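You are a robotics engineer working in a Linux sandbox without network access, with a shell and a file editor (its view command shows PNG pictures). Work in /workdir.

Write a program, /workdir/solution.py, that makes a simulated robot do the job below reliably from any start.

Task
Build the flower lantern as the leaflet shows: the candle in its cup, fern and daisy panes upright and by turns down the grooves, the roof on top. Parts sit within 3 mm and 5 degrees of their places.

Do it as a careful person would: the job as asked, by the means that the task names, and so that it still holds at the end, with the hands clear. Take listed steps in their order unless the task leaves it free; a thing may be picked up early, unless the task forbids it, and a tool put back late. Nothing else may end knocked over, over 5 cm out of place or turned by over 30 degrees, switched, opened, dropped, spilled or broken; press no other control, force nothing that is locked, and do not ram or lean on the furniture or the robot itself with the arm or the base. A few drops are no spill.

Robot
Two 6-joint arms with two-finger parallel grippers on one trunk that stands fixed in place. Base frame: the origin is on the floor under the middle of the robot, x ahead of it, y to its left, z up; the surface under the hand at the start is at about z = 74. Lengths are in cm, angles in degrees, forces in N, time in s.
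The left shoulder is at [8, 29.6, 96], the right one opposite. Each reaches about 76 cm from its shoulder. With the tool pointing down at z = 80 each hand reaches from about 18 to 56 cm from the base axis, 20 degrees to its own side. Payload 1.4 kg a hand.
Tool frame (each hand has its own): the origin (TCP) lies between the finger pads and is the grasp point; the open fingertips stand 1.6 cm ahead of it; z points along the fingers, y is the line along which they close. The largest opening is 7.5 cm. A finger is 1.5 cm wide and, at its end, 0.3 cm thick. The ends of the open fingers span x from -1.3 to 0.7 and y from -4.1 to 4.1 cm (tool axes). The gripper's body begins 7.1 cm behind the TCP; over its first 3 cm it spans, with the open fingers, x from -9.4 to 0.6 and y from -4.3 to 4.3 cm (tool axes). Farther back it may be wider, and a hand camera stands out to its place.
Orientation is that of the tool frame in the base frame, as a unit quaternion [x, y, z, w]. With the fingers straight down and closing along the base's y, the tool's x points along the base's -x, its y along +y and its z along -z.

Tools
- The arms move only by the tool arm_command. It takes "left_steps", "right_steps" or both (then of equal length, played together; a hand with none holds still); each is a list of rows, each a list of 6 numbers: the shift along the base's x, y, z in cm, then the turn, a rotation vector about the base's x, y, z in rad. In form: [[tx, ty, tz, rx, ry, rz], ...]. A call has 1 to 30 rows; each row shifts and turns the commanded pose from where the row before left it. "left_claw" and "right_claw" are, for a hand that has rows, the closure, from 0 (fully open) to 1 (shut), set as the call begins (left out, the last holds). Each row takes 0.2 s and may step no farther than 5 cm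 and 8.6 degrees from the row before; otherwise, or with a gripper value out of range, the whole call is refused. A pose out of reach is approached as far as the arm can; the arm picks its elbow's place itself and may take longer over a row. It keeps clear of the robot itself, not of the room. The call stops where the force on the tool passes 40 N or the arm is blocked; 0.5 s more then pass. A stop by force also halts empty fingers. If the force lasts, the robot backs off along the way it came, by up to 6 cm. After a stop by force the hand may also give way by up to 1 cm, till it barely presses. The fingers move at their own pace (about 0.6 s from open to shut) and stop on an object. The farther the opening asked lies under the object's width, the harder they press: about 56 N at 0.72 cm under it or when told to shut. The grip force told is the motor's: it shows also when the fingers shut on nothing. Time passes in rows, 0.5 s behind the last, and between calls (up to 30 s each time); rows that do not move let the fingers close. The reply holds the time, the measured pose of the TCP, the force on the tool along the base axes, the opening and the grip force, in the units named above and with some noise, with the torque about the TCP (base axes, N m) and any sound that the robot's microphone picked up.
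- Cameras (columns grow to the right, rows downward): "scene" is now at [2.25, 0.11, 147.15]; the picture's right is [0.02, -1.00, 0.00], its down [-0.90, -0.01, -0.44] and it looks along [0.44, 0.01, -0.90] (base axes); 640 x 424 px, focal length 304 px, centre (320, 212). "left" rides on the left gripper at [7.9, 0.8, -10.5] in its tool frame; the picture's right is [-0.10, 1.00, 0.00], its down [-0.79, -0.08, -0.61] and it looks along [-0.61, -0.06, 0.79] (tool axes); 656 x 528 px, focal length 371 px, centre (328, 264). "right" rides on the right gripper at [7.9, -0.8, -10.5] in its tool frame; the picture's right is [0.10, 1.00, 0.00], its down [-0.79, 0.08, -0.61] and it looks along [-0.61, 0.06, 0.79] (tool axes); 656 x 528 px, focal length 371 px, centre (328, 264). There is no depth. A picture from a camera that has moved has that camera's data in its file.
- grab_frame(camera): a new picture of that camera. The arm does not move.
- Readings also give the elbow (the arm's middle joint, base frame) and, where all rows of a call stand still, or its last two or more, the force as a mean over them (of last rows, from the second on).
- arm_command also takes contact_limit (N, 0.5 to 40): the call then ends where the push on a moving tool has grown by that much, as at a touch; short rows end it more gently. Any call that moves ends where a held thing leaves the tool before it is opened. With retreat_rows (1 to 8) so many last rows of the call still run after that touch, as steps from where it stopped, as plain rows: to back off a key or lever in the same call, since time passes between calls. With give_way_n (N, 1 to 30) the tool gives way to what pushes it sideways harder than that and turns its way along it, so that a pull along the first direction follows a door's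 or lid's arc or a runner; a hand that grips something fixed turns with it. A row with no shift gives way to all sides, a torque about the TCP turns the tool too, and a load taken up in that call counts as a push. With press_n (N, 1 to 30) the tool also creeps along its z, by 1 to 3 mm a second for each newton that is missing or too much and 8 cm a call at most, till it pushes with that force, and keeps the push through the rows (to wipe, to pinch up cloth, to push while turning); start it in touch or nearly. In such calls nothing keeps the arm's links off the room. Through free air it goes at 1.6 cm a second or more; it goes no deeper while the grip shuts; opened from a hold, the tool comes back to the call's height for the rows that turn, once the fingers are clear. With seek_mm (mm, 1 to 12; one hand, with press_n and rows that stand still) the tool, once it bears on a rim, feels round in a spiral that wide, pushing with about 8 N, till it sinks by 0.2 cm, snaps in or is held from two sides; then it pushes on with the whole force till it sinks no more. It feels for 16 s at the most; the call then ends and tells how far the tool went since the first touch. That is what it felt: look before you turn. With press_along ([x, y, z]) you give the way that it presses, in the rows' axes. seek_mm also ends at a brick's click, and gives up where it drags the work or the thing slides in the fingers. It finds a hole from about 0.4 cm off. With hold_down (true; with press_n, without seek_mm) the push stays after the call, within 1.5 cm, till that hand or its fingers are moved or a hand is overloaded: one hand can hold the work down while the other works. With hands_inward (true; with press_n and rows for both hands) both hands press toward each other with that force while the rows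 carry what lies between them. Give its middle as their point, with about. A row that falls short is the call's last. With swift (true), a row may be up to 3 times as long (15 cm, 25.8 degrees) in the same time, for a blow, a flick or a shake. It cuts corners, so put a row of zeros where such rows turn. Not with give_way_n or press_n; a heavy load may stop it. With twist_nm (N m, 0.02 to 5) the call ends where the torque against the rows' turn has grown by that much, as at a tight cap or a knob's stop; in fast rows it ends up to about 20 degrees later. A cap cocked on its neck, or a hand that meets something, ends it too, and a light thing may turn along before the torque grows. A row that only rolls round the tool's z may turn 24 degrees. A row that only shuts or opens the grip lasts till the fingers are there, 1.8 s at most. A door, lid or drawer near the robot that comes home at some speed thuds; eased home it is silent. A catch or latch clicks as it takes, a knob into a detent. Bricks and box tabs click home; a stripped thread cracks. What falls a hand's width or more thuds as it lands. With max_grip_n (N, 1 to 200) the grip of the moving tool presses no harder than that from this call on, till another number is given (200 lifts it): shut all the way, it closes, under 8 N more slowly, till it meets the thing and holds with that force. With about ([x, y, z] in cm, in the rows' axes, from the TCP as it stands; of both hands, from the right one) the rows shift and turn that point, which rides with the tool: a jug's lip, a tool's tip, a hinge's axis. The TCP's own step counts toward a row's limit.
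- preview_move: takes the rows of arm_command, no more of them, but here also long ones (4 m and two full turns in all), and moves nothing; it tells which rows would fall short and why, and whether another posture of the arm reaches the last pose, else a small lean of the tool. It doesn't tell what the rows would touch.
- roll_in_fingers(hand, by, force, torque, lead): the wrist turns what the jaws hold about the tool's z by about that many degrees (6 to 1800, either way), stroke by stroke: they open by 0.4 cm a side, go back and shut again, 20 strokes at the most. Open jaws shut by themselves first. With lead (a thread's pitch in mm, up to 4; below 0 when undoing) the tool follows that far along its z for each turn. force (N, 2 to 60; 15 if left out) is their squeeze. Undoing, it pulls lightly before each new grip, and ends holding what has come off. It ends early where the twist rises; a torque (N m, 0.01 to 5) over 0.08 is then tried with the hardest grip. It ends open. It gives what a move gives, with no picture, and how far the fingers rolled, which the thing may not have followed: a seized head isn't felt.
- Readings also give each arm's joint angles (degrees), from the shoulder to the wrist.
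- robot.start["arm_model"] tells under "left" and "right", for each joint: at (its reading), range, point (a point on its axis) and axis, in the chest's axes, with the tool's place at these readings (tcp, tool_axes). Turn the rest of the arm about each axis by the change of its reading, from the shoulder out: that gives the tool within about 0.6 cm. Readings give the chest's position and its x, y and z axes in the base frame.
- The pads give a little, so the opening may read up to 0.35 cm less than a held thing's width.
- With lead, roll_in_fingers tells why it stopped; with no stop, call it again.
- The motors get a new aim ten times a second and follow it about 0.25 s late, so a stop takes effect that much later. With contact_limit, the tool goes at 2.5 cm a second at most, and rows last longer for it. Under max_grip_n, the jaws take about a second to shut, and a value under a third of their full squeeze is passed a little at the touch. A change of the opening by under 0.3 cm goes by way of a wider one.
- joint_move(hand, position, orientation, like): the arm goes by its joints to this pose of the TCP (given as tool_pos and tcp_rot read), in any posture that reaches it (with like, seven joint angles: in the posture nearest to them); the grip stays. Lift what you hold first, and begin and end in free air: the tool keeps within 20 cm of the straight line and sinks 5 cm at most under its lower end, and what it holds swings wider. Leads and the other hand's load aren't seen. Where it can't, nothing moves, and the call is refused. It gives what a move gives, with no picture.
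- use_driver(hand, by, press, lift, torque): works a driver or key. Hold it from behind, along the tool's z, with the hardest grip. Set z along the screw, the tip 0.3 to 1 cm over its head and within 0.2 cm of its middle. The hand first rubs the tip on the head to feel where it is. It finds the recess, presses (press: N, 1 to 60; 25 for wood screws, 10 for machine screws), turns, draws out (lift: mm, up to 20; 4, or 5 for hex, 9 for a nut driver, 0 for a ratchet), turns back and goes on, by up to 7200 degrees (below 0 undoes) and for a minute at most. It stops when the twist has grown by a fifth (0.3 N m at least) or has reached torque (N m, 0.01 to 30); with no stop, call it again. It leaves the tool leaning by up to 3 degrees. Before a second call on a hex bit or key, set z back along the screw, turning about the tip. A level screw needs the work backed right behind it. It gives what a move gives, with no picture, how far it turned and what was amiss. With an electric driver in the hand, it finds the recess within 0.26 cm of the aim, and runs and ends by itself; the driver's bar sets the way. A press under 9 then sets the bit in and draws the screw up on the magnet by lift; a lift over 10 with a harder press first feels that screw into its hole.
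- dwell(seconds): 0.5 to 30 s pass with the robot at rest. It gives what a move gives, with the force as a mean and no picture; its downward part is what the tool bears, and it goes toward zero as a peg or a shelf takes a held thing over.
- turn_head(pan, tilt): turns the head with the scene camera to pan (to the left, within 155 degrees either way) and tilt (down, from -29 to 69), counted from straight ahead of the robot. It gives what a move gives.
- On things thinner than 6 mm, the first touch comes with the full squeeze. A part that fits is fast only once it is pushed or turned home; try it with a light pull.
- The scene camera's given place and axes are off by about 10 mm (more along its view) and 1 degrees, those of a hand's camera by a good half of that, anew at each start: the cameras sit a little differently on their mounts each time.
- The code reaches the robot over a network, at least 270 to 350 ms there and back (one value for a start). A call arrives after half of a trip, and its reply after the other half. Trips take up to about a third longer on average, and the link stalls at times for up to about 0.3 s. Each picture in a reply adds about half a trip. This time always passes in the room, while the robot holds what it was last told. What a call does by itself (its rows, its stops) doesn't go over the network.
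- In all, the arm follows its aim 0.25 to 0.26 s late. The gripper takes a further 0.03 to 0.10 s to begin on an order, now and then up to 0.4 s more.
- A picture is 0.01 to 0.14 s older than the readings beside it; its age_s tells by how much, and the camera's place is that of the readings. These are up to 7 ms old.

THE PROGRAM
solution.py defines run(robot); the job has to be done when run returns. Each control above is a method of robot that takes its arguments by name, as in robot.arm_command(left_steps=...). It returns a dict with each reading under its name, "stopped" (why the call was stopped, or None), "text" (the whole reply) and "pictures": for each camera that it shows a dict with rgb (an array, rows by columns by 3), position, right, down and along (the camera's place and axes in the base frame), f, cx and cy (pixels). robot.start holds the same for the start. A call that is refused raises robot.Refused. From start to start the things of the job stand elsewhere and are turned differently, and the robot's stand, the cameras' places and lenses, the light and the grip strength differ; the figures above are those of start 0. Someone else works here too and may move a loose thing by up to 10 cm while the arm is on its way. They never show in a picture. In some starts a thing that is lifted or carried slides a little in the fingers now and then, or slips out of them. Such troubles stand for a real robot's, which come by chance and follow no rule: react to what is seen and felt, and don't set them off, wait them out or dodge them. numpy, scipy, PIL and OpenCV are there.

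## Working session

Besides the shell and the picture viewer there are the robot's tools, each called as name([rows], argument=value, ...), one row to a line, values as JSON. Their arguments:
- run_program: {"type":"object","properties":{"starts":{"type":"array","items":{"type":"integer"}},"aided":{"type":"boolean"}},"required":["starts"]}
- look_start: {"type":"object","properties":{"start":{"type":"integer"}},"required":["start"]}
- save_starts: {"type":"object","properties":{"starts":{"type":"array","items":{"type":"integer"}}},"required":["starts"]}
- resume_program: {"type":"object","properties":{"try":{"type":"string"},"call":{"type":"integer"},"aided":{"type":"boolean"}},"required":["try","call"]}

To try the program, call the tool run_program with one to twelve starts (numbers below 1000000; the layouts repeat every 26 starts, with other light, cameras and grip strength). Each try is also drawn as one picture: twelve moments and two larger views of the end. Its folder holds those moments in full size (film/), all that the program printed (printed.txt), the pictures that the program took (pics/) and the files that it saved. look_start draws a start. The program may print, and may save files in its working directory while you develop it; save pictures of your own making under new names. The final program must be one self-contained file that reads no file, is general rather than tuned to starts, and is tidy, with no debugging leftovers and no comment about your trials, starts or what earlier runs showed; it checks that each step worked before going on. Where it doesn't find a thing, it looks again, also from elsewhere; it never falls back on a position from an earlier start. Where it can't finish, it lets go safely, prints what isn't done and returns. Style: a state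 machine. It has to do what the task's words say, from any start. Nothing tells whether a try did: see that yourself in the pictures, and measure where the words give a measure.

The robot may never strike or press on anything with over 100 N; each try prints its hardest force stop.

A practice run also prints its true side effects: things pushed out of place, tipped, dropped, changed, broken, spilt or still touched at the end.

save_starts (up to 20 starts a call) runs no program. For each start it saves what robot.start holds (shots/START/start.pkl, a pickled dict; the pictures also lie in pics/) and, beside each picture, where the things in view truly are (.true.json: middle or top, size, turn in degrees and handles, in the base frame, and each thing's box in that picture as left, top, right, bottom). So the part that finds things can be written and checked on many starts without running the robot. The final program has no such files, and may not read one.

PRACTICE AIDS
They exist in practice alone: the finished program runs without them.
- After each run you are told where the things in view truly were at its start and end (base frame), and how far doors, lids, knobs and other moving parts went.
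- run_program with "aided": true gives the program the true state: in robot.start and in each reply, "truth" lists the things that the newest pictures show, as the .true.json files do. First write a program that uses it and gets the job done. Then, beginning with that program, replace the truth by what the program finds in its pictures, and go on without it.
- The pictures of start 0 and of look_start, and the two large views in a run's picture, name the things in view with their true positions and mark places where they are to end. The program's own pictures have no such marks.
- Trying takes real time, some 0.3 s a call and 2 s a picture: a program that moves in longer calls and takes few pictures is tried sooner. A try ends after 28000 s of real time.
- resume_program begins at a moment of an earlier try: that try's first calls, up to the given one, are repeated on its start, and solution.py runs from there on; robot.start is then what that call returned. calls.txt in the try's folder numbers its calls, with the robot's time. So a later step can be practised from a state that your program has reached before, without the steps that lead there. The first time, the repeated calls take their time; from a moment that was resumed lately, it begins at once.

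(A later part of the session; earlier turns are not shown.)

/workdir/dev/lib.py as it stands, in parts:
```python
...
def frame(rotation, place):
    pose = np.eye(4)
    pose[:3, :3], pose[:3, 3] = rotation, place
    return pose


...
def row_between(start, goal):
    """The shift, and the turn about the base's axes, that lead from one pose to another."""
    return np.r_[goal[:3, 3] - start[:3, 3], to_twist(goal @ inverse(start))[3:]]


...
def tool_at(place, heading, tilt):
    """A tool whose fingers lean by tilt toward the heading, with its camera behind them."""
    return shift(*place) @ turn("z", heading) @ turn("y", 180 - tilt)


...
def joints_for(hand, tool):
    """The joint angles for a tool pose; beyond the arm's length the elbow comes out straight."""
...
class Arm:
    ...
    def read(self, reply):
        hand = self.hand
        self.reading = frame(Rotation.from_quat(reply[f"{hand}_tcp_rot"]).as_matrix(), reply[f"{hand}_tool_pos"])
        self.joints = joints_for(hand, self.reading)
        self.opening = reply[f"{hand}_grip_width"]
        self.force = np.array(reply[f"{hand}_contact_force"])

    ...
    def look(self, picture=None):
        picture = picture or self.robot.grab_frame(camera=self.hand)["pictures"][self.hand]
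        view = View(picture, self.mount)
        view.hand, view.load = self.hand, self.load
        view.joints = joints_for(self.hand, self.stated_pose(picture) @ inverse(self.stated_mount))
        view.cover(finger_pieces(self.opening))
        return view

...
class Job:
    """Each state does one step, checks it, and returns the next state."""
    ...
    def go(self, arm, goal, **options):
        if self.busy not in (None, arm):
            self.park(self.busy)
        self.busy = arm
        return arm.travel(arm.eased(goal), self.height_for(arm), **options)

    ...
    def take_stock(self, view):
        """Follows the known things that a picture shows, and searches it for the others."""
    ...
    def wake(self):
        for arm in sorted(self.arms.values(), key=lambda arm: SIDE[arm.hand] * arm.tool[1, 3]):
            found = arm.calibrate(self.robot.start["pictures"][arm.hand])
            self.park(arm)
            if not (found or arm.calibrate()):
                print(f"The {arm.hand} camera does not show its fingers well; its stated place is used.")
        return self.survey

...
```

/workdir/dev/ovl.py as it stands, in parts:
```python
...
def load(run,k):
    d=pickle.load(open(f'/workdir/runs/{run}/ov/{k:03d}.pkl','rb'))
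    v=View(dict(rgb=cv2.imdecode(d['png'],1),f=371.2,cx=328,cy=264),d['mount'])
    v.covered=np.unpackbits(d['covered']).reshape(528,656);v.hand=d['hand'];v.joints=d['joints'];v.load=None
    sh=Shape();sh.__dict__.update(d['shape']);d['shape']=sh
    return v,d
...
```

run_program(starts=[17,18,21,22,24,25], aided=true)

```text
start 17: the program ran to its end; ended at 573 s after 242 calls; force stops 0; side effects: none; picture: runs/021_start17/film.png
truly, at the start (base frame, cm): lantern base middle [37.7, 4.1, 79.6], turned 96.0 degrees; battery candle middle [28.8, -13.4, 77.2], turned -51.0 degrees; fern pane middle [31.0, 30.4, 79.6], turned -79.0 degrees; daisy pane middle [32.8, 22.6, 79.6], turned -79.0 degrees; fern pane middle [38.9, 23.9, 79.6], turned -79.0 degrees; daisy pane middle [37.3, 31.7, 79.6], turned -79.0 degrees; fern pane middle [43.1, 32.9, 79.6], turned -79.0 degrees; daisy pane middle [44.7, 25.0, 79.6], turned -79.0 degrees; lantern roof middle [40.5, -17.5, 76.7], turned -90.0 degrees; pane stand middle [38.0, 27.8, 75.2], turned -79.0 degrees; letter k block middle [31.0, 46.0, 75.2], turned -85.0 degrees; letter a block middle [38.0, 46.0, 75.2], turned -87.0 degrees; leaflet middle [59.2, 4.6, 87.3], turned -91.0 degrees; locking wedge middle [31.0, 52.5, 75.0], turned -90.0 degrees; letter s block middle [38.5, 52.5, 75.2], turned -95.0 degrees; daisy block middle [45.6, 50.5, 75.2], turned -88.0 degrees
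truly, at the end (base frame, cm): lantern base middle [35.3, 4.9, 79.6], turned 85.0 degrees; battery candle middle [35.4, 4.9, 78.6], turned -56.0 degrees; fern pane middle [32.0, 0.2, 80.4], turned -34.0 degrees; daisy pane middle [38.6, 9.6, 80.4], turned -35.0 degrees; fern pane middle [41.0, 4.3, 80.4], turned -94.0 degrees; daisy pane middle [29.6, 5.4, 80.4], turned -94.0 degrees; fern pane middle [32.9, 10.0, 80.4], turned 26.0 degrees; daisy pane middle [37.7, -0.3, 80.4], turned 25.0 degrees; lantern roof middle [35.3, 4.9, 87.3], turned -95.0 degrees; letter k block middle [31.0, 46.0, 75.2], turned -85.0 degrees; locking wedge middle [31.0, 52.5, 75.0], turned -90.0 degrees; letter a block middle [38.0, 46.0, 75.2], turned -87.0 degrees; letter s block middle [38.5, 52.5, 75.2], turned -95.0 degrees; pane stand middle [37.9, 27.8, 75.2], turned -79.0 degrees; corrugated card middle [19.4, -72.5, 75.4], turned -90.0 degrees; daisy block middle [45.6, 50.5, 75.2], turned -88.0 degrees
The lantern is built.

start 18: the program ran to its end; ended at 630 s after 253 calls; force stops 0; side effects: none; picture: runs/021_start18/film.png
truly, at the start (base frame, cm): lantern base middle [37.4, -4.6, 79.6], turned 5.0 degrees; battery candle middle [27.9, -26.7, 77.2], turned -29.0 degrees; fern pane middle [26.4, 17.2, 79.6], turned -93.0 degrees; daisy pane middle [26.3, 9.2, 79.6], turned -93.0 degrees; fern pane middle [32.5, 8.9, 79.6], turned -93.0 degrees; daisy pane middle [32.8, 16.9, 79.6], turned -93.0 degrees; fern pane middle [38.8, 16.6, 79.6], turned -93.0 degrees; daisy pane middle [38.4, 8.7, 79.6], turned -93.0 degrees; lantern roof middle [39.7, -26.3, 76.7], turned -89.0 degrees; pane stand middle [32.5, 12.9, 75.2], turned -93.0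 degrees; letter k block middle [31.0, 36.0, 75.2], turned -85.0 degrees; leaflet middle [59.7, -7.0, 87.3], turned -90.0 degrees; letter a block middle [38.0, 36.0, 75.2], turned -87.0 degrees; locking wedge middle [31.0, 42.5, 75.0], turned -90.0 degrees; letter s block middle [38.5, 42.5, 75.2], turned -95.0 degrees; daisy block middle [45.6, 40.5, 75.2], turned -88.0 degrees
truly, at the end (base frame, cm): lantern base middle [37.4, -4.6, 79.6], turned 5.0 degrees; battery candle middle [37.5, -4.6, 78.6], turned -55.0 degrees; fern pane middle [32.3, -2.2, 80.4], turned -114.0 degrees; fern pane middle [37.9, -10.4, 80.4], turned -175.0 degrees; daisy pane middle [37.0, 1.0, 80.4], turned 5.0 degrees; fern pane middle [42.1, -1.4, 80.4], turned -54.0 degrees; daisy pane middle [32.8, -8.0, 80.4], turned -55.0 degrees; lantern roof middle [37.5, -4.7, 87.3], turned -55.0 degrees; letter k block middle [31.0, 36.0, 75.2], turned -85.0 degrees; letter a block middle [38.0, 36.0, 75.2], turned -87.0 degrees; daisy block middle [45.6, 40.5, 75.2], turned -88.0 degrees
The lantern is built.

start 21: the program ran to its end; ended at 509 s after 223 calls; force stops 0; side effects: none; picture: runs/021_start21/film.png
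truly, at the start (base frame, cm): lantern base middle [35.6, 7.8, 79.6], turned 91.0 degrees; battery candle middle [25.5, -8.6, 77.2], turned -101.0 degrees; fern pane middle [27.7, 29.3, 79.6], turned -72.0 degrees; daisy pane middle [30.4, 21.8, 79.6], turned -72.0 degrees; fern pane middle [36.3, 23.7, 79.6], turned -72.0 degrees; daisy pane middle [33.9, 31.3, 79.6], turned -72.0 degrees; fern pane middle [39.5, 33.1, 79.6], turned -72.0 degrees; daisy pane middle [42.0, 25.5, 79.6], turned -72.0 degrees; lantern roof middle [39.1, -13.7, 76.7], turned -85.0 degrees; pane stand middle [35.0, 27.5, 75.2], turned -72.0 degrees; leaflet middle [59.7, 8.0, 87.3], turned -90.0 degrees; letter k block middle [31.0, 51.0, 75.2], turned -85.0 degrees; letter a block middle [38.0, 51.0, 75.2], turned -87.0 degrees; locking wedge middle [31.0, 57.5, 75.0], turned -90.0 degrees; letter s block middle [38.5, 57.5, 75.2], turned -95.0 degrees; daisy block middle [45.6, 55.5, 75.2], turned -88.0 degrees
truly, at the end (base frame, cm): lantern base middle [35.6, 7.8, 79.6], turned 91.0 degrees; battery candle middle [35.7, 7.9, 78.6], turned -116.0 degrees; fern pane middle [32.7, 12.7, 80.4], turned 32.0 degrees; daisy pane middle [38.3, 12.9, 80.4], turned -29.0 degrees; fern pane middle [32.8, 2.8, 80.4], turned -28.0 degrees; daisy pane middle [29.9, 7.8, 80.4], turned -89.0 degrees; fern pane middle [41.4, 8.0, 80.4], turned -89.0 degrees; daisy pane middle [38.6, 2.9, 80.4], turned 32.0 degrees; lantern roof middle [35.6, 7.8, 87.3], turned -88.0 degrees; letter k block middle [31.0, 51.0, 75.2], turned -85.0 degrees; locking wedge middle [31.0, 57.5, 75.0], turned -90.0 degrees; letter a block middle [38.0, 51.0, 75.2], turned -87.0 degrees; letter s block middle [38.5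, 57.5, 75.2], turned -95.0 degrees; corrugated card middle [19.4, -67.5, 75.4], turned -90.0 degrees; white blotter middle [27.6, -67.5, 75.3], turned -90.0 degrees; pane stand middle [34.9, 27.4, 75.2], turned -73.0 degrees
The lantern is built.

start 22: the program ran to its end; ended at 1313 s after 491 calls; force stops 0; side effects: none; picture: runs/021_start22/film.png
truly, at the start (base frame, cm): lantern base middle [40.1, -3.5, 79.6], turned -84.0 degrees; battery candle middle [33.7, -23.6, 77.2], turned -4.0 degrees; fern pane middle [28.6, 20.3, 79.6], turned -84.0 degrees; daisy pane middle [29.7, 12.4, 79.6], turned -84.0 degrees; fern pane middle [35.9, 13.0, 79.6], turned -84.0 degrees; daisy pane middle [35.1, 20.9, 79.6], turned -84.0 degrees; fern pane middle [41.0, 21.5, 79.6], turned -84.0 degrees; daisy pane middle [41.8, 13.5, 79.6], turned -84.0 degrees; lantern roof middle [45.5, -22.5, 76.7], turned -90.0 degrees; pane stand middle [35.3, 16.9, 75.2], turned -84.0 degrees; letter k block middle [36.0, 41.0, 75.2], turned -85.0 degrees; letter a block middle [43.0, 41.0, 75.2], turned -87.0 degrees; locking wedge middle [36.0, 47.5, 75.0], turned -90.0 degrees; letter s block middle [43.5, 47.5, 75.2], turned -95.0 degrees; leaflet middle [64.7, -2.0, 87.3], turned -90.0 degrees; daisy block middle [50.6, 45.5, 75.2], turned -88.0 degrees
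truly, at the end (base frame, cm): lantern base middle [40.1, -3.5, 79.6], turned -84.0 degrees; battery candle middle [40.2, -3.4, 78.6], turned 33.0 degrees; fern pane middle [36.8, 1.1, 80.4], turned 36.0 degrees; daisy pane middle [29.4, 12.3, 79.6], turned -84.0 degrees; fern pane middle [45.8, -2.9, 80.4], turned -84.0 degrees; daisy pane middle [34.5, -4.2, 80.4], turned -84.0 degrees; fern pane middle [37.9, -8.9, 80.4], turned -24.0 degrees; daisy pane middle [42.5, 1.6, 80.4], turned -23.0 degrees; lantern roof middle [45.5, -22.5, 76.7], turned -90.0 degrees; locking wedge middle [36.0, 47.5, 75.0], turned -90.0 degrees; letter k block middle [36.0, 41.0, 75.2], turned -85.0 degrees; letter a block middle [43.0, 41.0, 75.2], turned -87.0 degrees; letter s block middle [43.5, 47.5, 75.2], turned -95.0 degrees; type chase middle [45.0, 62.0, 74.7], turned -90.0 degrees; daisy block middle [50.6, 45.5, 75.2], turned -88.0 degrees; pane stand middle [35.2, 16.9, 75.2], turned -84.0 degrees
The rack is not where it was.
The rack is not where it was.
The rack is not where it was.
The grip on the daisy pane missed.
The grip on the daisy pane missed.
The rack is not where it was.
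The rack is not where it was.
The rack is not where it was.
The rack is not where it was.
The rack is not where it was.
The rack is not where it was.
The rack is not where it was.
The grip on the daisy pane missed.
The rack is not where it was.
The rack is not where it was.
The rack is not where it was.
The rack is not where it was.
The rack is not where it was.
The rack is not where it was.
The rack is not where it was.
The rack is not where it was.
The rack is not where it was.
The rack is not where it was.
The rack is not where it was.
The rack is not where it was.
The rack is not where it was.
The rack is not where it was.
The rack is not where it was.
The rack is not where it was.
The rack is not where it was.
The rack is not where it was.
The rack is not where it was.
The rack is not where it was.
The rack is not where it was.
The rack is not where it was.
The rack is not where it was.
The rack is not where it was.
The rack is not where it was.
The rack is not where it was.
The rack is not where it was.
The rack is not where it was.
Not done, as the rack is not where it was. Not in place: daisy pane, roof.

start 24: the program ran to its end; ended at 623 s after 254 calls; force stops 0; side effects: none; picture: runs/021_start24/film.png
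truly, at the start (base frame, cm): lantern base middle [40.5, 7.2, 79.6], turned -88.0 degrees; battery candle middle [25.3, 0.7, 77.2], turned -72.0 degrees; fern pane middle [33.6, 33.5, 79.6], turned -94.0 degrees; daisy pane middle [33.3, 25.5, 79.6], turned -94.0 degrees; fern pane middle [39.5, 25.0, 79.6], turned -94.0 degrees; daisy pane middle [40.0, 33.0, 79.6], turned -94.0 degrees; fern pane middle [45.9, 32.6, 79.6], turned -94.0 degrees; daisy pane middle [45.4, 24.6, 79.6], turned -94.0 degrees; lantern roof middle [39.1, -12.5, 76.7], turned -95.0 degrees; pane stand middle [39.6, 29.0, 75.2], turned -94.0 degrees; letter k block middle [31.0, 51.0, 75.2], turned -85.0 degrees; leaflet middle [59.6, 9.4, 87.3], turned -90.0 degrees; letter a block middle [38.0, 51.0, 75.2], turned -87.0 degrees; locking wedge middle [31.0, 57.5, 75.0], turned -90.0 degrees; letter s block middle [38.5, 57.5, 75.2], turned -95.0 degrees; daisy block middle [45.6, 55.5, 75.2], turned -88.0 degrees
truly, at the end (base frame, cm): lantern base middle [40.5, 7.2, 79.6], turned -88.0 degrees; battery candle middle [40.5, 7.3, 78.6], turned -86.0 degrees; fern pane middle [34.8, 7.0, 80.4], turned 92.0 degrees; daisy pane middle [37.9, 2.1, 80.4], turned -28.0 degrees; fern pane middle [43.2, 12.3, 80.4], turned -28.0 degrees; daisy pane middle [37.5, 12.0, 80.4], turned -148.0 degrees; fern pane middle [43.6, 2.3, 80.4], turned -148.0 degrees; daisy pane middle [46.2, 7.4, 80.4], turned -88.0 degrees; lantern roof middle [40.5, 7.2, 87.3], turned -88.0 degrees; letter k block middle [31.0, 51.0, 75.2], turned -85.0 degrees; locking wedge middle [31.0, 57.5, 75.0], turned -90.0 degrees; letter a block middle [38.0, 51.0, 75.2], turned -87.0 degrees; letter s block middle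 [38.5, 57.5, 75.2], turned -95.0 degrees; corrugated card middle [19.4, -67.5, 75.4], turned -90.0 degrees; white blotter middle [27.6, -67.5, 75.3], turned -90.0 degrees; pane stand middle [39.4, 29.1, 75.2], turned -94.0 degrees
The lantern is built.

start 25: the program ran to its end; ended at 2105 s after 357 calls; force stops 0; side effects: none; picture: runs/021_start25/film.png
truly, at the start (base frame, cm): lantern base middle [40.6, -7.1, 79.6], turned -89.0 degrees; battery candle middle [28.2, -9.3, 77.2], turned -93.0 degrees; fern pane middle [24.0, 18.2, 79.6], turned -87.0 degrees; daisy pane middle [24.7, 10.2, 79.6], turned -87.0 degrees; fern pane middle [30.9, 10.5, 79.6], turned -87.0 degrees; daisy pane middle [30.5, 18.5, 79.6], turned -87.0 degrees; fern pane middle [36.4, 18.7, 79.6], turned -87.0 degrees; daisy pane middle [36.8, 10.8, 79.6], turned -87.0 degrees; lantern roof middle [38.1, -28.2, 76.7], turned -28.0 degrees; pane stand middle [30.6, 14.5, 75.2], turned -87.0 degrees; leaflet middle [59.7, -7.0, 87.3], turned -90.0 degrees; letter k block middle [31.0, 36.0, 75.2], turned -85.0 degrees; letter a block middle [38.0, 36.0, 75.2], turned -87.0 degrees; locking wedge middle [31.0, 42.5, 75.0], turned -90.0 degrees; letter s block middle [38.5, 42.5, 75.2], turned -95.0 degrees; daisy block middle [45.6, 40.5, 75.2], turned -88.0 degrees
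truly, at the end (base frame, cm): lantern base middle [40.6, -7.1, 79.6], turned -89.0 degrees; battery candle middle [40.7, -7.0, 78.6], turned -111.0 degrees; fern pane middle [43.6, -12.0, 80.4], turned -149.0 degrees; daisy pane middle [24.5, 10.2, 79.6], turned -87.0 degrees; fern pane middle [34.9, -7.3, 80.4], turned -89.0 degrees; daisy pane middle [30.3, 18.4, 79.6], turned -87.0 degrees; fern pane middle [36.5, 18.7, 79.6], turned -87.0 degrees; daisy pane middle [36.9, 10.8, 79.6], turned -87.0 degrees; lantern roof middle [38.1, -28.2, 76.7], turned -28.0 degrees; daisy block middle [45.6, 40.5, 75.2], turned -88.0 degrees; letter a block middle [38.0, 36.0, 75.2], turned -87.0 degrees; letter s block middle [38.5, 42.5, 75.2], turned -95.0 degrees; letter k block middle [31.0, 36.0, 75.2], turned -85.0 degrees; locking wedge middle [31.0, 42.5, 75.0], turned -90.0 degrees; leaflet middle [59.7, 57.0, 87.3], turned -90.0 degrees; type chase middle [40.0, 57.0, 74.7], turned -90.0 degrees
The candle is not where it was.
The candle is not where it was.
The candle is not where it was.
The rack is not where it was.
The rack is not where it was.
The rack is not where it was.
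The rack is not where it was.
The rack is not where it was.
The rack is not where it was.
The rack is not where it was.
The rack is not where it was.
The rack is not where it was.
The rack is not where it was.
The rack is not where it was.
The rack is not where it was.
The rack is not where it was.
The rack is not where it was.
The rack is not where it was.
The rack is not where it was.
The rack is not where it was.
The rack is not where it was.
The rack is not where it was.
The rack is not where it was.
The rack is not where it was.
The rack is not where it was.
The rack is not where it was.
The rack is not where it was.
The rack is not where it was.
The rack is not where it was.
The rack is not where it was.
The rack is not where it was.
The rack is not where it was.
The rack is not where it was.
The rack is not where it was.
The rack is not where it was.
The rack is not where it was.
The rack is not where it was.
The rack is not where it was.
The rack is not where it was.
The rack is not where it was.
The rack is not where it was.
Not done, as the rack is not where it was. Not in place: daisy pane, daisy pane, fern pane, daisy pane, roof.
```

```bash
cd /workdir/dev && python3 sumry.py 021_ | grep -v 'not where' | cut -c1-200; cd ../runs; n=$(grep -n -m1 'rack is not' 021_start22/log.txt | cut -d: -f1); sed -n "$((n-6)),$((n+45))p" 021_start22/log.txt | cut -c1-120;  n=$(grep -n -m1 'candle is not' 021_start25/log.txt | cut -d: -f1); sed -n "$((n-6)),$((n+22))p" 021_start25/log.txt | cut -c1-120; n=$(grep -n -m1 'rack is not' 021_start25/log.txt | cut -d: -f1); sed -n "$((n-6)),$((n+16))p" 021_start25/log.txt | cut -c1-120
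```

```text
021_start17 t566 real811 S cl23:...L bl15:T rl5:...L rl15:...L rl5:...L rl5:...L rl5:...L rl20:...L rr10:...L
      66:SET_DOWN stop the force on the tool changed 
      207:slide pane s0.72 x-0.5 z-4.8 r0.6
      282:slide pane s0.73 x-0.7 z-2.4 r0.4
021_start18 t624 real898 S cr23:...L rl15:...L rr10:...L rl5:...L rl10:...w...L rl5:...L rr10:...L rr10:...L
      217:slide pane s0.71 x1.0 z-3.3 r0.9
021_start21 t502 real733 S cr23:...L rl5:...L rl5:...L rl5:...L rl5:...L rl5:...L rl10:...L rr10:...L
      185:slide pane s0.82 x-1.0 z-4.6 r0.9
      222:slide pane s0.82 x2.1 z-5.7 r-0.5
021_start22 t1305 real1775 S cr23:...L rl20:...L rr20:...L rl5:...L rl10:...L rl5:...w...w...w...w...w...L rr10:S rr10:S rr10:S rr10:R rr10:R rr10:S rr10:S rr10:S rr10:S rr10:S rr10:S rr10:S rr10:R rr
      237:slide pane s0.64 x-1.2 z6.2 r0.2
      271:slide pane s0.67 x0.0 z-2.2 r-0.8
      321:slide pane s0.72 x2.7 z-8.0 r1.2
      383:The grip on the daisy pane missed.
      396:The grip on the daisy pane missed.
021_start24 t616 real901 S cr23:...w...L rl20:...L rl5:...L rl5:...L rl15:...L rl5:...L rl5:...L rr20:...L
      250:GRASP pane stand [39.4, 29.1, 75.2] y-94.0 t0
021_start25 t2102 real4458 S cr23:S cl23:S cr23:S cr23:...L rr15:...L rr5:...w...w...w...w...w...L rl25:S rl25:S rl25:S rl25:S rl25:S rl25:S rl25:S rl25:S rl25:S rl25:S rl25:S rl25:S rl25:S rl25:S rl2
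      123:slide pane s0.80 x-0.4 z-6.0 r0.2
      183:slide pane s0.80 x-0.6 z-2.2 r0.0
CHOOSE call 240 t604 real925
PLAN rack right key 4 groove 5 tilt 10 margin 6.0
APPROACH call 240 t604 real926
    move True True [-1.3  0.4 -3.  -0.3  0.1  0. ] sag [ 1.1  0.9  5.8  0.3 -0.3 -0.1]
  [99] track r rack s0.83 t0.48 n346 0.9 0.6 2.6 -0.2 -0.4 -0.1
  [100] track r rack s0.83 t0.48 n346 0.9 0.5 2.6 -0.3 -0.4 -0.1
The rack is not where it was.
SURVEY call 245 t621 real939
  [101] search r rack s0.85 t0.71 n412 0.0 0.0 0.0 0.0 0.0 0.0
CHOOSE call 247 t625 real947
PLAN rack right key 4 groove 5 tilt 10 margin 6.0
APPROACH call 247 t625 real948
  [102] track r rack s0.84 t0.60 n343 2.4 1.9 2.0 -0.1 -0.3 0.2
    move True True [ 1.2 -0.1  3.7  0.2 -0.3 -0.2] sag [-0.1  0.9  2.2  0.1 -0.   0.2]
  [103] track r rack s0.84 t0.45 n335 0.8 0.5 1.0 -0.1 -0.3 0.0
  [104] track r rack s0.84 t0.45 n335 0.9 0.5 1.0 -0.1 -0.3 0.0
The rack is not where it was.
SURVEY call 252 t639 real960
  [105] search r rack s0.85 t0.83 n412 0.0 0.0 0.0 0.0 0.0 0.0
CHOOSE call 254 t643 real966
PLAN rack right key 4 groove 5 tilt 10 margin 6.0
APPROACH call 254 t643 real967
  [106] track r rack s0.84 t0.47 n340 1.6 3.0 0.7 0.0 -0.2 0.3
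  [107] track r rack s0.84 t0.47 n340 1.6 3.0 0.7 -0.0 -0.2 0.3
The rack is not where it was.
SURVEY call 257 t651 real975
  [108] search r rack s0.86 t0.67 n412 0.0 0.0 0.0 0.0 0.0 0.0
CHOOSE call 259 t655 real982
PLAN rack right key 4 groove 5 tilt 10 margin 6.0
APPROACH call 259 t655 real983
  [109] track r rack s0.85 t0.62 n350 1.4 2.0 0.3 0.0 -0.1 0.2
  [110] track r rack s0.84 t0.63 n340 1.3 1.5 0.4 -0.0 -0.1 0.2
GRASP call 264 t668 real995
  [111] track r rack s0.79 t0.44 n308 0.9 1.2 0.3 0.0 -0.1 0.1
  [112] track r rack s0.79 t0.44 n294 0.9 1.1 0.2 -0.0 -0.1 0.1
The grip on the daisy pane missed.
REVIEW call 269 t679 real1004
  [113] track r rack s0.86 t0.74 n412 -1.0 -2.4 -0.1 -0.2 0.0 -0.2
CHOOSE call 271 t681 real1007
PLAN rack right key 4 groove 5 tilt 10 margin 6.0
APPROACH call 271 t681 real1008
    move True True [-0.2 -0.2 -2.9 -0.2  0.  -0. ] sag [ 0.1  1.6  5.5  0.5 -0.2  0.3]
  [114] track r rack s0.85 t0.62 n343 1.2 1.5 0.4 0.1 -0.1 0.2
    move True True [ 0.7  1.   3.5  0.3 -0.2  0. ] sag [-0.5  0.8  2.5  0.2 -0.1  0.3]
  [115] track r rack s0.84 t0.60 n331 0.8 1.4 0.0 0.1 -0.1 0.1
GRASP call 276 t692 real1020
  [116] track r rack s0.80 t0.42 n297 0.6 1.1 0.1 0.0 -0.1 0.1
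  [117] track r rack s0.80 t0.44 n297 0.6 1.1 0.1 0.0 -0.0 0.1
The grip on the daisy pane missed.
REVIEW call 281 t703 real1030
  [118] track r rack s0.85 t0.67 n412 -1.3 -2.8 -0.3 -0.2 0.0 -0.3
CHOOSE call 283 t706 real1033
CHOOSE call 16 t68 real120
PLAN candle right key candle groove None tilt 23 margin 6.0
APPROACH call 16 t68 real121
    move False False [ 31.2  79.4 -33.3  -3.9  -0.9  14.5] sag [0. 0. 0. 0. 0. 0.]
  [23] track r candle s0.17 t0.46 n57 3.5 70.2 0.9 0.1 -0.1 2.3
  [24] track r candle s0.18 t0.45 n57 3.7 70.4 0.7 0.0 -0.0 1.6
The candle is not where it was.
SURVEY call 20 t86 real139
  [25] track r base s0.24 t0.36 n548 31.9 14.0 4.4 0.7 0.2 -0.1
  [26] track r base s0.22 t0.38 n568 30.7 17.3 -1.2 0.0 0.4 4.7
  [27] search r base s0.85 t0.93 n472 0.0 0.0 0.0 0.0 0.0 0.0
  [28] track r rack s0.83 t0.77 n201 1.7 2.5 -0.5 0.2 -0.0 -0.3
  [29] search r candle s0.81 t0.99 n57 0.0 0.0 0.0 0.0 0.0 0.0
CHOOSE call 22 t90 real149
PLAN candle left key candle groove None tilt 23 margin 6.0
APPROACH call 22 t90 real150
    move False True [59.9 83.3  0.1  4.3  3.5 14.1] sag [0. 0. 0. 0. 0. 0.]
  [30] track l candle s0.20 t0.41 n57 -25.4 10.8 0.6 -0.0 -0.0 -0.2
  [31] track l candle s0.27 t0.68 n57 42.1 -3.1 -0.5 -0.1 -0.3 0.1
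The candle is not where it was.
SURVEY call 27 t110 real168
    move False False [80.9 97.1  8.8  0.2  2.1 14.5] sag [0. 0. 0. 0. 0. 0.]
  [32] track l base s0.30 t0.22 n587 4.0 4.6 -2.2 0.1 -0.1 -2.2
  [33] track l base s0.31 t0.23 n582 2.5 5.3 -1.9 -0.5 0.4 -3.0
  [34] search l base s0.86 t0.87 n450 0.0 0.0 0.0 0.0 0.0 0.0
  [35] search l candle s0.86 t0.98 n57 0.0 0.0 0.0 0.0 0.0 0.0
CHOOSE call 29 t114 real182
PLAN candle right key candle groove None tilt 23 margin 6.0
APPROACH call 29 t114 real184
CHOOSE call 166 t480 real850
PLAN rack left key 4 groove 1 tilt 25 margin 6.0
APPROACH call 166 t480 real894
    move False True [ 46.9  87.3 -16.6   3.5   5.6  13.7] sag [0. 0. 0. 0. 0. 0.]
  [88] track l rack s0.28 t0.49 n336 -20.2 8.2 -7.2 0.9 0.2 -2.1
  [89] track l rack s0.33 t0.60 n308 -42.5 17.1 -5.6 1.0 -0.3 -2.0
The rack is not where it was.
SURVEY call 171 t524 real926
    move False False [ 60.2 110.2  -4.8  -0.3   2.2  14.6] sag [0. 0. 0. 0. 0. 0.]
  [90] track l base s0.82 t0.81 n517 12.7 26.9 3.8 0.8 -1.5 -1.1
  [91] search l rack s0.80 t0.81 n338 0.0 0.0 0.0 0.0 0.0 0.0
CHOOSE call 173 t529 real934
PLAN rack left key 4 groove 1 tilt 25 margin 6.0
APPROACH call 173 t529 real978
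    move False True [ 47.4  85.  -16.6   3.2   5.5  14. ] sag [0. 0. 0. 0. 0. 0.]
  [92] track l rack s0.26 t0.40 n328 -2.7 -7.0 -1.5 -0.6 0.2 -0.9
  [93] track l rack s0.31 t0.60 n320 -36.8 -7.0 -5.8 0.0 0.4 -0.9
The rack is not where it was.
SURVEY call 176 t566 real1002
    move False False [ 57.6 103.6  -6.2  -0.7   2.5  14.4] sag [0. 0. 0. 0. 0. 0.]
  [94] track l base s0.80 t0.86 n495 1.6 7.0 -4.3 0.5 -0.5 0.2
  [95] search l rack s0.80 t0.83 n344 0.0 0.0 0.0 0.0 0.0 0.0
CHOOSE call 178 t571 real1011
```

View /workdir/runs/021_start25/film.png

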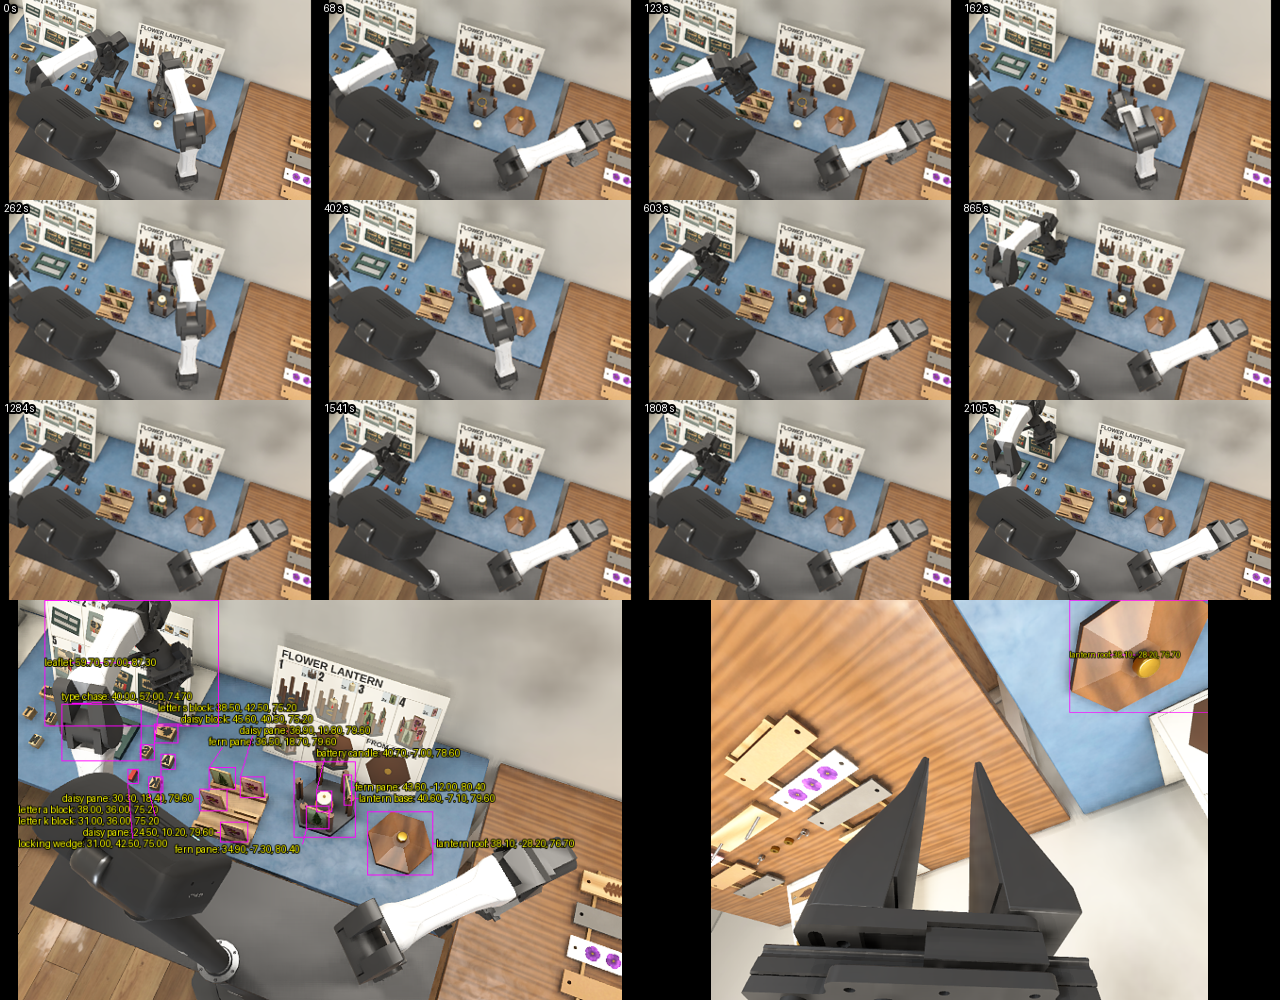

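```bash
cd /workdir/runs/021_start25; ls; sed -n 14,30p calls.txt | cut -c1-260; grep -n 'move False' log.txt | head -20 | cut -c1-100; python3 - <<'E'
import pickle,sys
sys.path.insert(0,'/workdir/dev')
from lib import *
T=pickle.load(open('trace.pkl','rb'))
for t in T[8:22]:
    P=frame(Rotation.from_quat(t[4]).as_matrix(),t[3]);print(t[0],t[1],t[2],t[3],joints_for(t[2],P).round(1),t[6])
E
```

```text
calls.txt
film
film.png
log.txt
ov
pics
printed.txt
solution.py
trace.pkl
14 60.6 s grab_frame
15 68.2 s arm_command
16 68.5 s grab_frame
17 76.8 s arm_command
18 81.2 s arm_command
19 86.5 s arm_command
20 86.8 s grab_frame
21 90.4 s arm_command
22 90.7 s grab_frame
23 97.5 s arm_command
24 100.5 s arm_command
25 107.4 s arm_command
26 109.8 s arm_command
27 110.1 s grab_frame
28 114.2 s arm_command
29 114.5 s grab_frame
30 122.9 s arm_command
7:    move False False [ 34.3 -22.3 -18.4  -0.9   3.   12.8] sag [0. 0. 0. 0. 0. 0.]
18:    move False False [ 95.4 -78.7 -19.3  -5.2   2.2 -10. ] sag [0. 0. 0. 0. 0. 0.]
26:    move False False [ 74.6 115.7  -9.1   2.1   3.   14.9] sag [0. 0. 0. 0. 0. 0.]
30:    move False False [ 88.  114.6  11.   -3.3   2.6  13.9] sag [0. 0. 0. 0. 0. 0.]
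37:    move False False [ 31.2  79.4 -33.3  -3.9  -0.9  14.5] sag [0. 0. 0. 0. 0. 0.]
50:    move False True [59.9 83.3  0.1  4.3  3.5 14.1] sag [0. 0. 0. 0. 0. 0.]
55:    move False False [80.9 97.1  8.8  0.2  2.1 14.5] sag [0. 0. 0. 0. 0. 0.]
63:    move False False [ 36.7  74.  -28.   -2.8   0.3  14. ] sag [0. 0. 0. 0. 0. 0.]
269:    move False True [ 46.9  87.3 -16.6   3.5   5.6  13.7] sag [0. 0. 0. 0. 0. 0.]
274:    move False False [ 60.2 110.2  -4.8  -0.3   2.2  14.6] sag [0. 0. 0. 0. 0. 0.]
280:    move False True [ 47.4  85.  -16.6   3.2   5.5  14. ] sag [0. 0. 0. 0. 0. 0.]
285:    move False False [ 57.6 103.6  -6.2  -0.7   2.5  14.4] sag [0. 0. 0. 0. 0. 0.]
291:    move False True [ 46.5  83.2 -18.2   3.    5.7  13.7] sag [0. 0. 0. 0. 0. 0.]
296:    move False False [ 60.1 104.   -8.3  -0.8   2.8  14.6] sag [0. 0. 0. 0. 0. 0.]
302:    move False True [ 47.8  82.1 -17.    3.1   5.7  14. ] sag [0. 0. 0. 0. 0. 0.]
307:    move False False [57.9 99.  -9.7 -0.8  3.  14.7] sag [0. 0. 0. 0. 0. 0.]
313:    move False True [ 47.3  82.5 -17.    3.1   5.9  13.9] sag [0. 0. 0. 0. 0. 0.]
318:    move False False [ 57.5 100.7  -7.6  -1.    2.7  14.3] sag [0. 0. 0. 0. 0. 0.]
324:    move False True [ 47.4  82.9 -15.9   3.2   5.8  13.7] sag [0. 0. 0. 0. 0. 0.]
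329:    move False False [ 58.9 102.8  -9.5  -0.8   2.8  14.4] sag [0. 0. 0. 0. 0. 0.]
13 60.3 left [30.83, 18.25, 105.03] [ 25.7   7.   80.2  87.5  85.7 -18.7] [-1.1, -0.1, -1.2]
15 68.2 left [29.12, 15.95, 103.11] [30.5 -4.4 96.4 73.9 97.2 34.2] [2.2, -0.9, 0.7]
17 76.8 right [20.78, -46.1, 104.46] [-48.3 -10.6  98.5  80.7  87.8  -4. ] [-0.6, 0.2, 0.2]
18 81.2 left [16.64, 44.55, 101.51] [-56.2 -18.  110.7  78.5  90.7  12.5] [1.7, 0.4, 1.5]
19 86.5 right [36.01, -20.82, 86.28] [ 16.2   3.5 129.5  23.   88.1  -1.4] [0.1, 0.3, 0.1]
21 90.4 right [25.47, -23.18, 99.51] [ 18.2 -19.9 116.9  66.6  88.7   0.6] [0.5, -1.1, -0.8]
23 97.5 left [16.54, 44.45, 101.51] [-56.2 -18.4 111.   78.5  90.8  12.6] [0.1, -0.6, -0.3]
24 100.5 right [20.69, -45.94, 104.02] [-48.2 -10.2  99.1  80.8  87.7  -4.5] [-0.5, 1.8, -2.2]
25 107.4 left [28.93, 5.66, 94.35] [ 44.2  16.   93.7  64.2  76.1 -36.1] [0.3, 0.0, 0.5]
26 109.8 left [29.23, 5.24, 92.25] [ 44.2  17.7  96.4  59.7  75.9 -36.1] [1.1, -0.8, 0.3]
28 114.2 left [22.99, 15.57, 102.56] [ 39.5  -8.2 100.9  78.5  89.6   2.8] [1.4, -0.5, 0.4]
30 122.9 right [20.69, -46.05, 104.11] [-48.3 -10.   98.8  80.9  87.8  -4.4] [0.2, 0.9, -0.3]
31 127.1 left [17.88, 46.24, 102.05] [-55.9  -9.8 103.6  81.2  90.2  10. ] [0.0, 0.6, 1.1]
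32 132.6 right [32.79, -15.54, 86.15] [ 31.7   7.1 124.5  36.5 108.8  58.9] [0.1, 0.5, 0.6]
```

```bash
cd /workdir && sed -n 1,12p runs/021_start25/log.txt | cut -c1-150; cat > solution.py <<'E'
import sys; sys.path.append('/workdir/dev')
import lib, numpy as np
class Spy:
    def __init__(s,r): s.r=r;s.start=r.start;s.Refused=r.Refused
    def __getattr__(s,name):
        def call(**k):
            rep=getattr(s.r,name)(**k)
            if name=='arm_command':
                h='left' if 'left_steps' in k else 'right'
                print(h,len(k[h+'_steps']),np.sum(k[h+'_steps'],0).round(2),rep['text'][:700].replace('\n',' | '))
            return rep
        return call
def run(robot):
    print({k:v for k,v in robot.start.items() if k.startswith('left')})
    job=lib.Job(Spy(robot));job.wake()
    a=job.arms['left'];print(lib.row_between(a.aim,a.reading).round(2))
    job.go(a,lib.tool_at((28,18,102),-5,12));print(lib.row_between(a.aim,a.reading).round(2))
E
```

```text
WAKE call 0 t0 real0
SURVEY call 2 t8 real8
  [1] search l base s0.86 t0.95 n617 0.0 0.0 0.0 0.0 0.0 0.0
  [2] search l rack s0.93 t0.82 n170 0.0 0.0 0.0 0.0 0.0 0.0
  [3] search l roof s0.73 t0.70 n70 0.0 0.0 0.0 0.0 0.0 0.0
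  search l candle none
    move False False [ 34.3 -22.3 -18.4  -0.9   3.   12.8] sag [0. 0. 0. 0. 0. 0.]
  [4] track l base s0.49 t0.68 n456 6.4 -5.0 25.4 -0.7 -2.2 -0.4
  [5] track l base s0.47 t0.68 n446 10.2 -6.5 23.8 -0.2 -2.5 -0.1
  search l base none
  [6] track l rack s0.53 t0.67 n240 -17.1 2.8 -4.3 -0.8 -0.0 -0.3
  [7] track l rack s0.51 t0.71 n241 -20.7 -2.2 -1.3 -0.3 0.4 -3.3
```

run_program(starts=[25], aided=true)

```text
start 25: the program ran to its end; ended at 12 s after 3 calls; force stops 0; side effects: none; picture: runs/022_start25/film.png
truly, at the start (base frame, cm): lantern base middle [40.6, -7.1, 79.6], turned -89.0 degrees; battery candle middle [28.2, -9.3, 77.2], turned -93.0 degrees; fern pane middle [24.0, 18.2, 79.6], turned -87.0 degrees; daisy pane middle [24.7, 10.2, 79.6], turned -87.0 degrees; fern pane middle [30.9, 10.5, 79.6], turned -87.0 degrees; daisy pane middle [30.5, 18.5, 79.6], turned -87.0 degrees; fern pane middle [36.4, 18.7, 79.6], turned -87.0 degrees; daisy pane middle [36.8, 10.8, 79.6], turned -87.0 degrees; lantern roof middle [38.1, -28.2, 76.7], turned -28.0 degrees; pane stand middle [30.6, 14.5, 75.2], turned -87.0 degrees; leaflet middle [59.7, -7.0, 87.3], turned -90.0 degrees; letter k block middle [31.0, 36.0, 75.2], turned -85.0 degrees; letter a block middle [38.0, 36.0, 75.2], turned -87.0 degrees; locking wedge middle [31.0, 42.5, 75.0], turned -90.0 degrees; letter s block middle [38.5, 42.5, 75.2], turned -95.0 degrees; daisy block middle [45.6, 40.5, 75.2], turned -88.0 degrees
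truly, at the end (base frame, cm): lantern base middle [40.6, -7.1, 79.6], turned -89.0 degrees; battery candle middle [28.2, -9.3, 77.2], turned -93.0 degrees; fern pane middle [24.0, 18.2, 79.6], turned -87.0 degrees; daisy pane middle [24.7, 10.2, 79.6], turned -87.0 degrees; fern pane middle [30.9, 10.5, 79.6], turned -87.0 degrees; daisy pane middle [30.5, 18.5, 79.6], turned -87.0 degrees; fern pane middle [36.4, 18.7, 79.6], turned -87.0 degrees; daisy pane middle [36.8, 10.8, 79.6], turned -87.0 degrees; lantern roof middle [38.1, -28.2, 76.7], turned -28.0 degrees; pane stand middle [30.6, 14.5, 75.2], turned -87.0 degrees; letter k block middle [31.0, 36.0, 75.2], turned -85.0 degrees; letter a block middle [38.0, 36.0, 75.2], turned -87.0 degrees; locking wedge middle [31.0, 42.5, 75.0], turned -90.0 degrees; letter s block middle [38.5, 42.5, 75.2], turned -95.0 degrees; daisy block middle [45.6, 40.5, 75.2], turned -88.0 degrees; leaflet middle [59.7, -7.0, 87.3], turned -90.0 degrees
'left_elbow': [12.72, 26.13, 121.69]}
right 15 [-11.55 -33.81   6.39  -0.06  -0.16  -0.79] clock: 4.5 | left_tool_pos: [30.23, 14.07, 101.73] | left_tcp_rot: [0.0, 1.0, -0.004, 0.0] | left_contact_force: [-0.1, -0.1, -0.1] | left_moment: [-0.01, -0.02, 0.0] | left_grip_width: 7.49 | left_finger_force: 0.1 | left_joint angles: [28.8, 12.6, 0.0, 82.0, 85.1, 89.5, 28.8] | left_elbow: [12.72, 26.13, 121.69] | right_tool_pos: [19.91, -45.87, 104.21] | right_tcp_rot: [0.381, 0.921, -0.035, 0.08] | right_contact_force: [2.1, -0.3, 1.4] | right_moment: [0.0, -0.03, -0.06] | right_grip_width: 7.5 | right_finger_force: 0.0 | right_joint angles: [-48.4, -11.0, 0.0, 99.3, 81.7, 89.6, -3.4] | right_elbow: [4.06, -27.88, 122.0] | right joints allow a turn about the tool's z of: [130.0, -120.0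] | chest position: [0.0, -0.01, 96.0]
left 13 [-10.31  31.85   2.31   0.07  -0.17   0.79] clock: 8.6 | left_tool_pos: [19.97, 46.05, 104.27] | left_tcp_rot: [-0.383, 0.919, 0.037, 0.086] | left_contact_force: [1.6, 1.0, 0.9] | left_moment: [-0.02, 0.0, 0.05] | left_grip_width: 7.49 | left_finger_force: 0.1 | left_joint angles: [-48.7, -11.2, 0.0, 99.3, 81.2, 89.4, -3.5] | left_elbow: [3.84, 27.76, 121.92] | right_tool_pos: [19.74, -45.75, 104.22] | right_tcp_rot: [0.381, 0.92, -0.036, 0.081] | right_contact_force: [2.2, -1.9, 1.5] | right_moment: [-0.02, -0.01, -0.01] | right_grip_width: 7.5 | right_finger_force: 0.1 | right_joint angles: [-48.4, -11.6, 0.0, 99.7, 81.7, 89.7, -3.4] | right_elbow: [3.88, -27.57, 122.15] | left joints allow a turn about the tool's z of: [120.0, -130.0] | chest position: [0.0, -0.01, 
[0.06 0.13 0.23 0.01 0.   0.01]
left 12 [ 8.290e+00 -2.806e+01 -2.340e+00  1.000e-02 -1.000e-02 -8.700e-01] clock: 11.8 | left_tool_pos: [28.01, 18.03, 101.65] | left_tcp_rot: [0.045, 0.994, -0.005, 0.1] | left_contact_force: [-0.1, 0.9, -0.6] | left_moment: [-0.04, 0.06, -0.04] | left_grip_width: 7.49 | left_finger_force: 0.2 | left_joint angles: [27.6, -5.0, 0.0, 100.2, 74.2, 94.3, 22.0] | left_elbow: [5.93, 30.09, 122.27] | right_tool_pos: [19.72, -45.75, 104.21] | right_tcp_rot: [0.381, 0.92, -0.036, 0.081] | right_contact_force: [0.9, -0.3, 0.3] | right_moment: [0.0, 0.01, 0.0] | right_grip_width: 7.5 | right_finger_force: 0.2 | right_joint angles: [-48.4, -11.6, 0.0, 99.8, 81.7, 89.6, -3.4] | right_elbow: [3.88, -27.57, 122.15] | left joints allow a turn about the tool's z of: [150.0, -100.0] | chest position: [0.0, -0.01, 96.
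[-0.19  0.17 -0.05 -0.01  0.01 -0.01]
```

```bash
cd /workdir && python3 - <<'E'
s=open('solution.py').read()
s=s.replace("rep['text'][:700].replace('\\n',' | ')","rep['stopped'],[l for l in rep['text'].split('\\n') if not l.startswith(('right','chest','head')) and not any(w in l for w in('moment','grip_w','finger_f'))]")
s=s[:s.index("    print({k")]+'''    job=lib.Job(Spy(robot));job.wake()
    a=job.arms['left']
    job.go(a,lib.tool_at((28,18,102),-5,12));print(lib.row_between(a.aim,a.reading).round(2))
    job.take_stock(a.look());print(job.belief.mean[:9].round(1),job.belief.backdrop)
    job.go(a,lib.tool_at((29,27,102),-75,12));print(lib.row_between(a.aim,a.reading).round(2),lib.joints_for('left',a.aim).round(1))
    job.go(a,lib.tool_at((28,18,102),-5,12));print(lib.row_between(a.aim,a.reading).round(2))
'''
open('solution.py','w').write(s)
E
python3 - <<'E'
import pickle,sys
sys.path.insert(0,'/workdir/dev')
from lib import *
T=pickle.load(open('/workdir/runs/021_start25/trace.pkl','rb'))
for t in T[:9]:
    P=frame(Rotation.from_quat(t[4]).as_matrix(),t[3]);print(t[0],t[1],t[2],t[3],joints_for(t[2],P).round(1),t[6])
E
```

```text
1 4.3 right [19.87, -45.84, 104.2] [-48.5 -11.4  99.7  81.4  89.4  -3.5] [1.9, -0.1, 1.1]
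2 8.2 left [20.02, 46.18, 104.29] [-48.9 -11.1  99.2  81.1  89.3  -3.9] [1.5, 0.7, 0.5]
3 11.5 left [28.04, 18.0, 101.55] [ 27.7  -4.8 100.2  74.2  94.5  22.4] [-0.9, 0.9, 0.4]
5 20.4 left [16.41, 29.4, 98.29] [ 14.6 -44.7 130.6  79.6  87.3 -40.2] [0.8, -1.4, 1.0]
7 35.1 left [13.41, 32.59, 98.37] [-20.4 -46.8 130.4  83.9  96.2  26.5] [0.1, -0.8, -0.6]
8 39.2 right [45.68, -17.52, 94.52] [17.6 28.3 76.2 62.1 97.7 29.3] [0.7, -0.4, 0.1]
10 46.2 right [36.08, -13.12, 94.51] [ 28.7  11.8  98.6  55.6  81.6 -28.2] [0.9, 0.8, -0.1]
12 56.3 right [20.81, -46.02, 104.33] [-48.2 -10.6  98.7  80.6  87.7  -4.2] [-0.7, 1.4, -1.8]
13 60.3 left [30.83, 18.25, 105.03] [ 25.7   7.   80.2  87.5  85.7 -18.7] [-1.1, -0.1, -1.2]
```

run_program(starts=[25], aided=true)

```text
start 25: the program ran to its end; ended at 23 s after 6 calls; force stops 0; side effects: none; picture: runs/023_start25/film.png
truly, at the start (base frame, cm): lantern base middle [40.6, -7.1, 79.6], turned -89.0 degrees; battery candle middle [28.2, -9.3, 77.2], turned -93.0 degrees; fern pane middle [24.0, 18.2, 79.6], turned -87.0 degrees; daisy pane middle [24.7, 10.2, 79.6], turned -87.0 degrees; fern pane middle [30.9, 10.5, 79.6], turned -87.0 degrees; daisy pane middle [30.5, 18.5, 79.6], turned -87.0 degrees; fern pane middle [36.4, 18.7, 79.6], turned -87.0 degrees; daisy pane middle [36.8, 10.8, 79.6], turned -87.0 degrees; lantern roof middle [38.1, -28.2, 76.7], turned -28.0 degrees; pane stand middle [30.6, 14.5, 75.2], turned -87.0 degrees; leaflet middle [59.7, -7.0, 87.3], turned -90.0 degrees; letter k block middle [31.0, 36.0, 75.2], turned -85.0 degrees; letter a block middle [38.0, 36.0, 75.2], turned -87.0 degrees; locking wedge middle [31.0, 42.5, 75.0], turned -90.0 degrees; letter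 s block middle [38.5, 42.5, 75.2], turned -95.0 degrees; daisy block middle [45.6, 40.5, 75.2], turned -88.0 degrees
truly, at the end (base frame, cm): lantern base middle [40.6, -7.1, 79.6], turned -89.0 degrees; battery candle middle [28.2, -9.3, 77.2], turned -93.0 degrees; fern pane middle [24.0, 18.2, 79.6], turned -87.0 degrees; daisy pane middle [24.7, 10.2, 79.6], turned -87.0 degrees; fern pane middle [30.9, 10.5, 79.6], turned -87.0 degrees; daisy pane middle [30.5, 18.5, 79.6], turned -87.0 degrees; fern pane middle [36.4, 18.7, 79.6], turned -87.0 degrees; daisy pane middle [36.8, 10.8, 79.6], turned -87.0 degrees; lantern roof middle [38.1, -28.2, 76.7], turned -28.0 degrees; pane stand middle [30.6, 14.5, 75.2], turned -87.0 degrees; letter k block middle [31.0, 36.0, 75.2], turned -85.0 degrees; letter a block middle [38.0, 36.0, 75.2], turned -87.0 degrees; locking wedge middle [31.0, 42.5, 75.0], turned -90.0 degrees; letter s block middle [38.5, 42.5, 75.2], turned -95.0 degrees; daisy block middle [45.6, 40.5, 75.2], turned -88.0 degrees; leaflet middle [59.7, -7.0, 87.3], turned -90.0 degrees
right 15 [-11.55 -33.81   6.39  -0.06  -0.16  -0.79] None ['clock: 4.5', 'left_tool_pos: [30.23, 14.08, 101.73]', 'left_tcp_rot: [0.0, 1.0, -0.004, 0.0]', 'left_contact_force: [-0.1, 0.0, -0.1]', 'left_joint angles: [28.8, 12.6, 0.0, 82.0, 85.1, 89.5, 28.8]', 'left_elbow: [12.72, 26.13, 121.69]']
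left 13 [-10.31  31.85   2.31   0.07  -0.17   0.79] None ['clock: 8.6', 'left_tool_pos: [19.95, 46.13, 104.26]', 'left_tcp_rot: [-0.382, 0.919, 0.035, 0.087]', 'left_contact_force: [1.6, 1.0, 0.8]', 'left_joint angles: [-49.0, -11.2, 0.0, 99.3, 81.1, 89.1, -3.8]', 'left_elbow: [3.84, 27.76, 121.92]', "left joints allow a turn about the tool's z of: [120.0, -130.0]"]
left 12 [ 8.290e+00 -2.806e+01 -2.340e+00  1.000e-02 -1.000e-02 -8.700e-01] None ['clock: 11.8', 'left_tool_pos: [28.0, 17.97, 101.56]', 'left_tcp_rot: [0.042, 0.994, -0.001, 0.099]', 'left_contact_force: [-0.6, 1.3, -1.3]', 'left_joint angles: [27.9, -4.7, 0.0, 100.0, 74.4, 94.8, 22.6]', 'left_elbow: [6.13, 30.09, 122.27]', "left joints allow a turn about the tool's z of: [150.0, -100.0]"]
[-0.21  0.11 -0.14 -0.    0.01  0.  ]
[ 0.  -0.2 -0.2 -1.   0.2 -0.2 -0.   0.   0. ] [[-0.90630779 -0.          0.42261826 49.38764168]]
left 11 [-0.07  9.21  0.17 -0.04  0.02 -1.22] None ['clock: 20.3', 'left_tool_pos: [28.59, 27.06, 101.94]', 'left_tcp_rot: [0.601, 0.793, -0.071, 0.075]', 'left_contact_force: [-0.2, -0.4, 0.7]', 'left_joint angles: [9.1, -8.4, 0.0, 102.1, 82.4, 78.7, -64.9]', 'left_elbow: [4.1, 30.49, 122.03]', "left joints allow a turn about the tool's z of: [50.0, -200.0]"]
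[ 0.46 -0.01  0.07  0.   -0.    0.01] [  9.1  -9.1 102.9  82.7  78.4 -65.3]
left 11 [-0.48 -8.99 -0.14  0.05 -0.01  1.22] None ['clock: 23.3', 'left_tool_pos: [27.62, 17.98, 101.67]', 'left_tcp_rot: [0.042, 0.995, -0.001, 0.09]', 'left_contact_force: [-0.2, 1.6, -1.7]', 'left_joint angles: [28.0, -4.6, 0.0, 99.7, 75.6, 94.3, 22.8]', 'left_elbow: [5.79, 29.83, 122.13]', "left joints allow a turn about the tool's z of: [150.0, -100.0]"]
[-0.03 -0.1  -0.06 -0.01 -0.   -0.  ]
```

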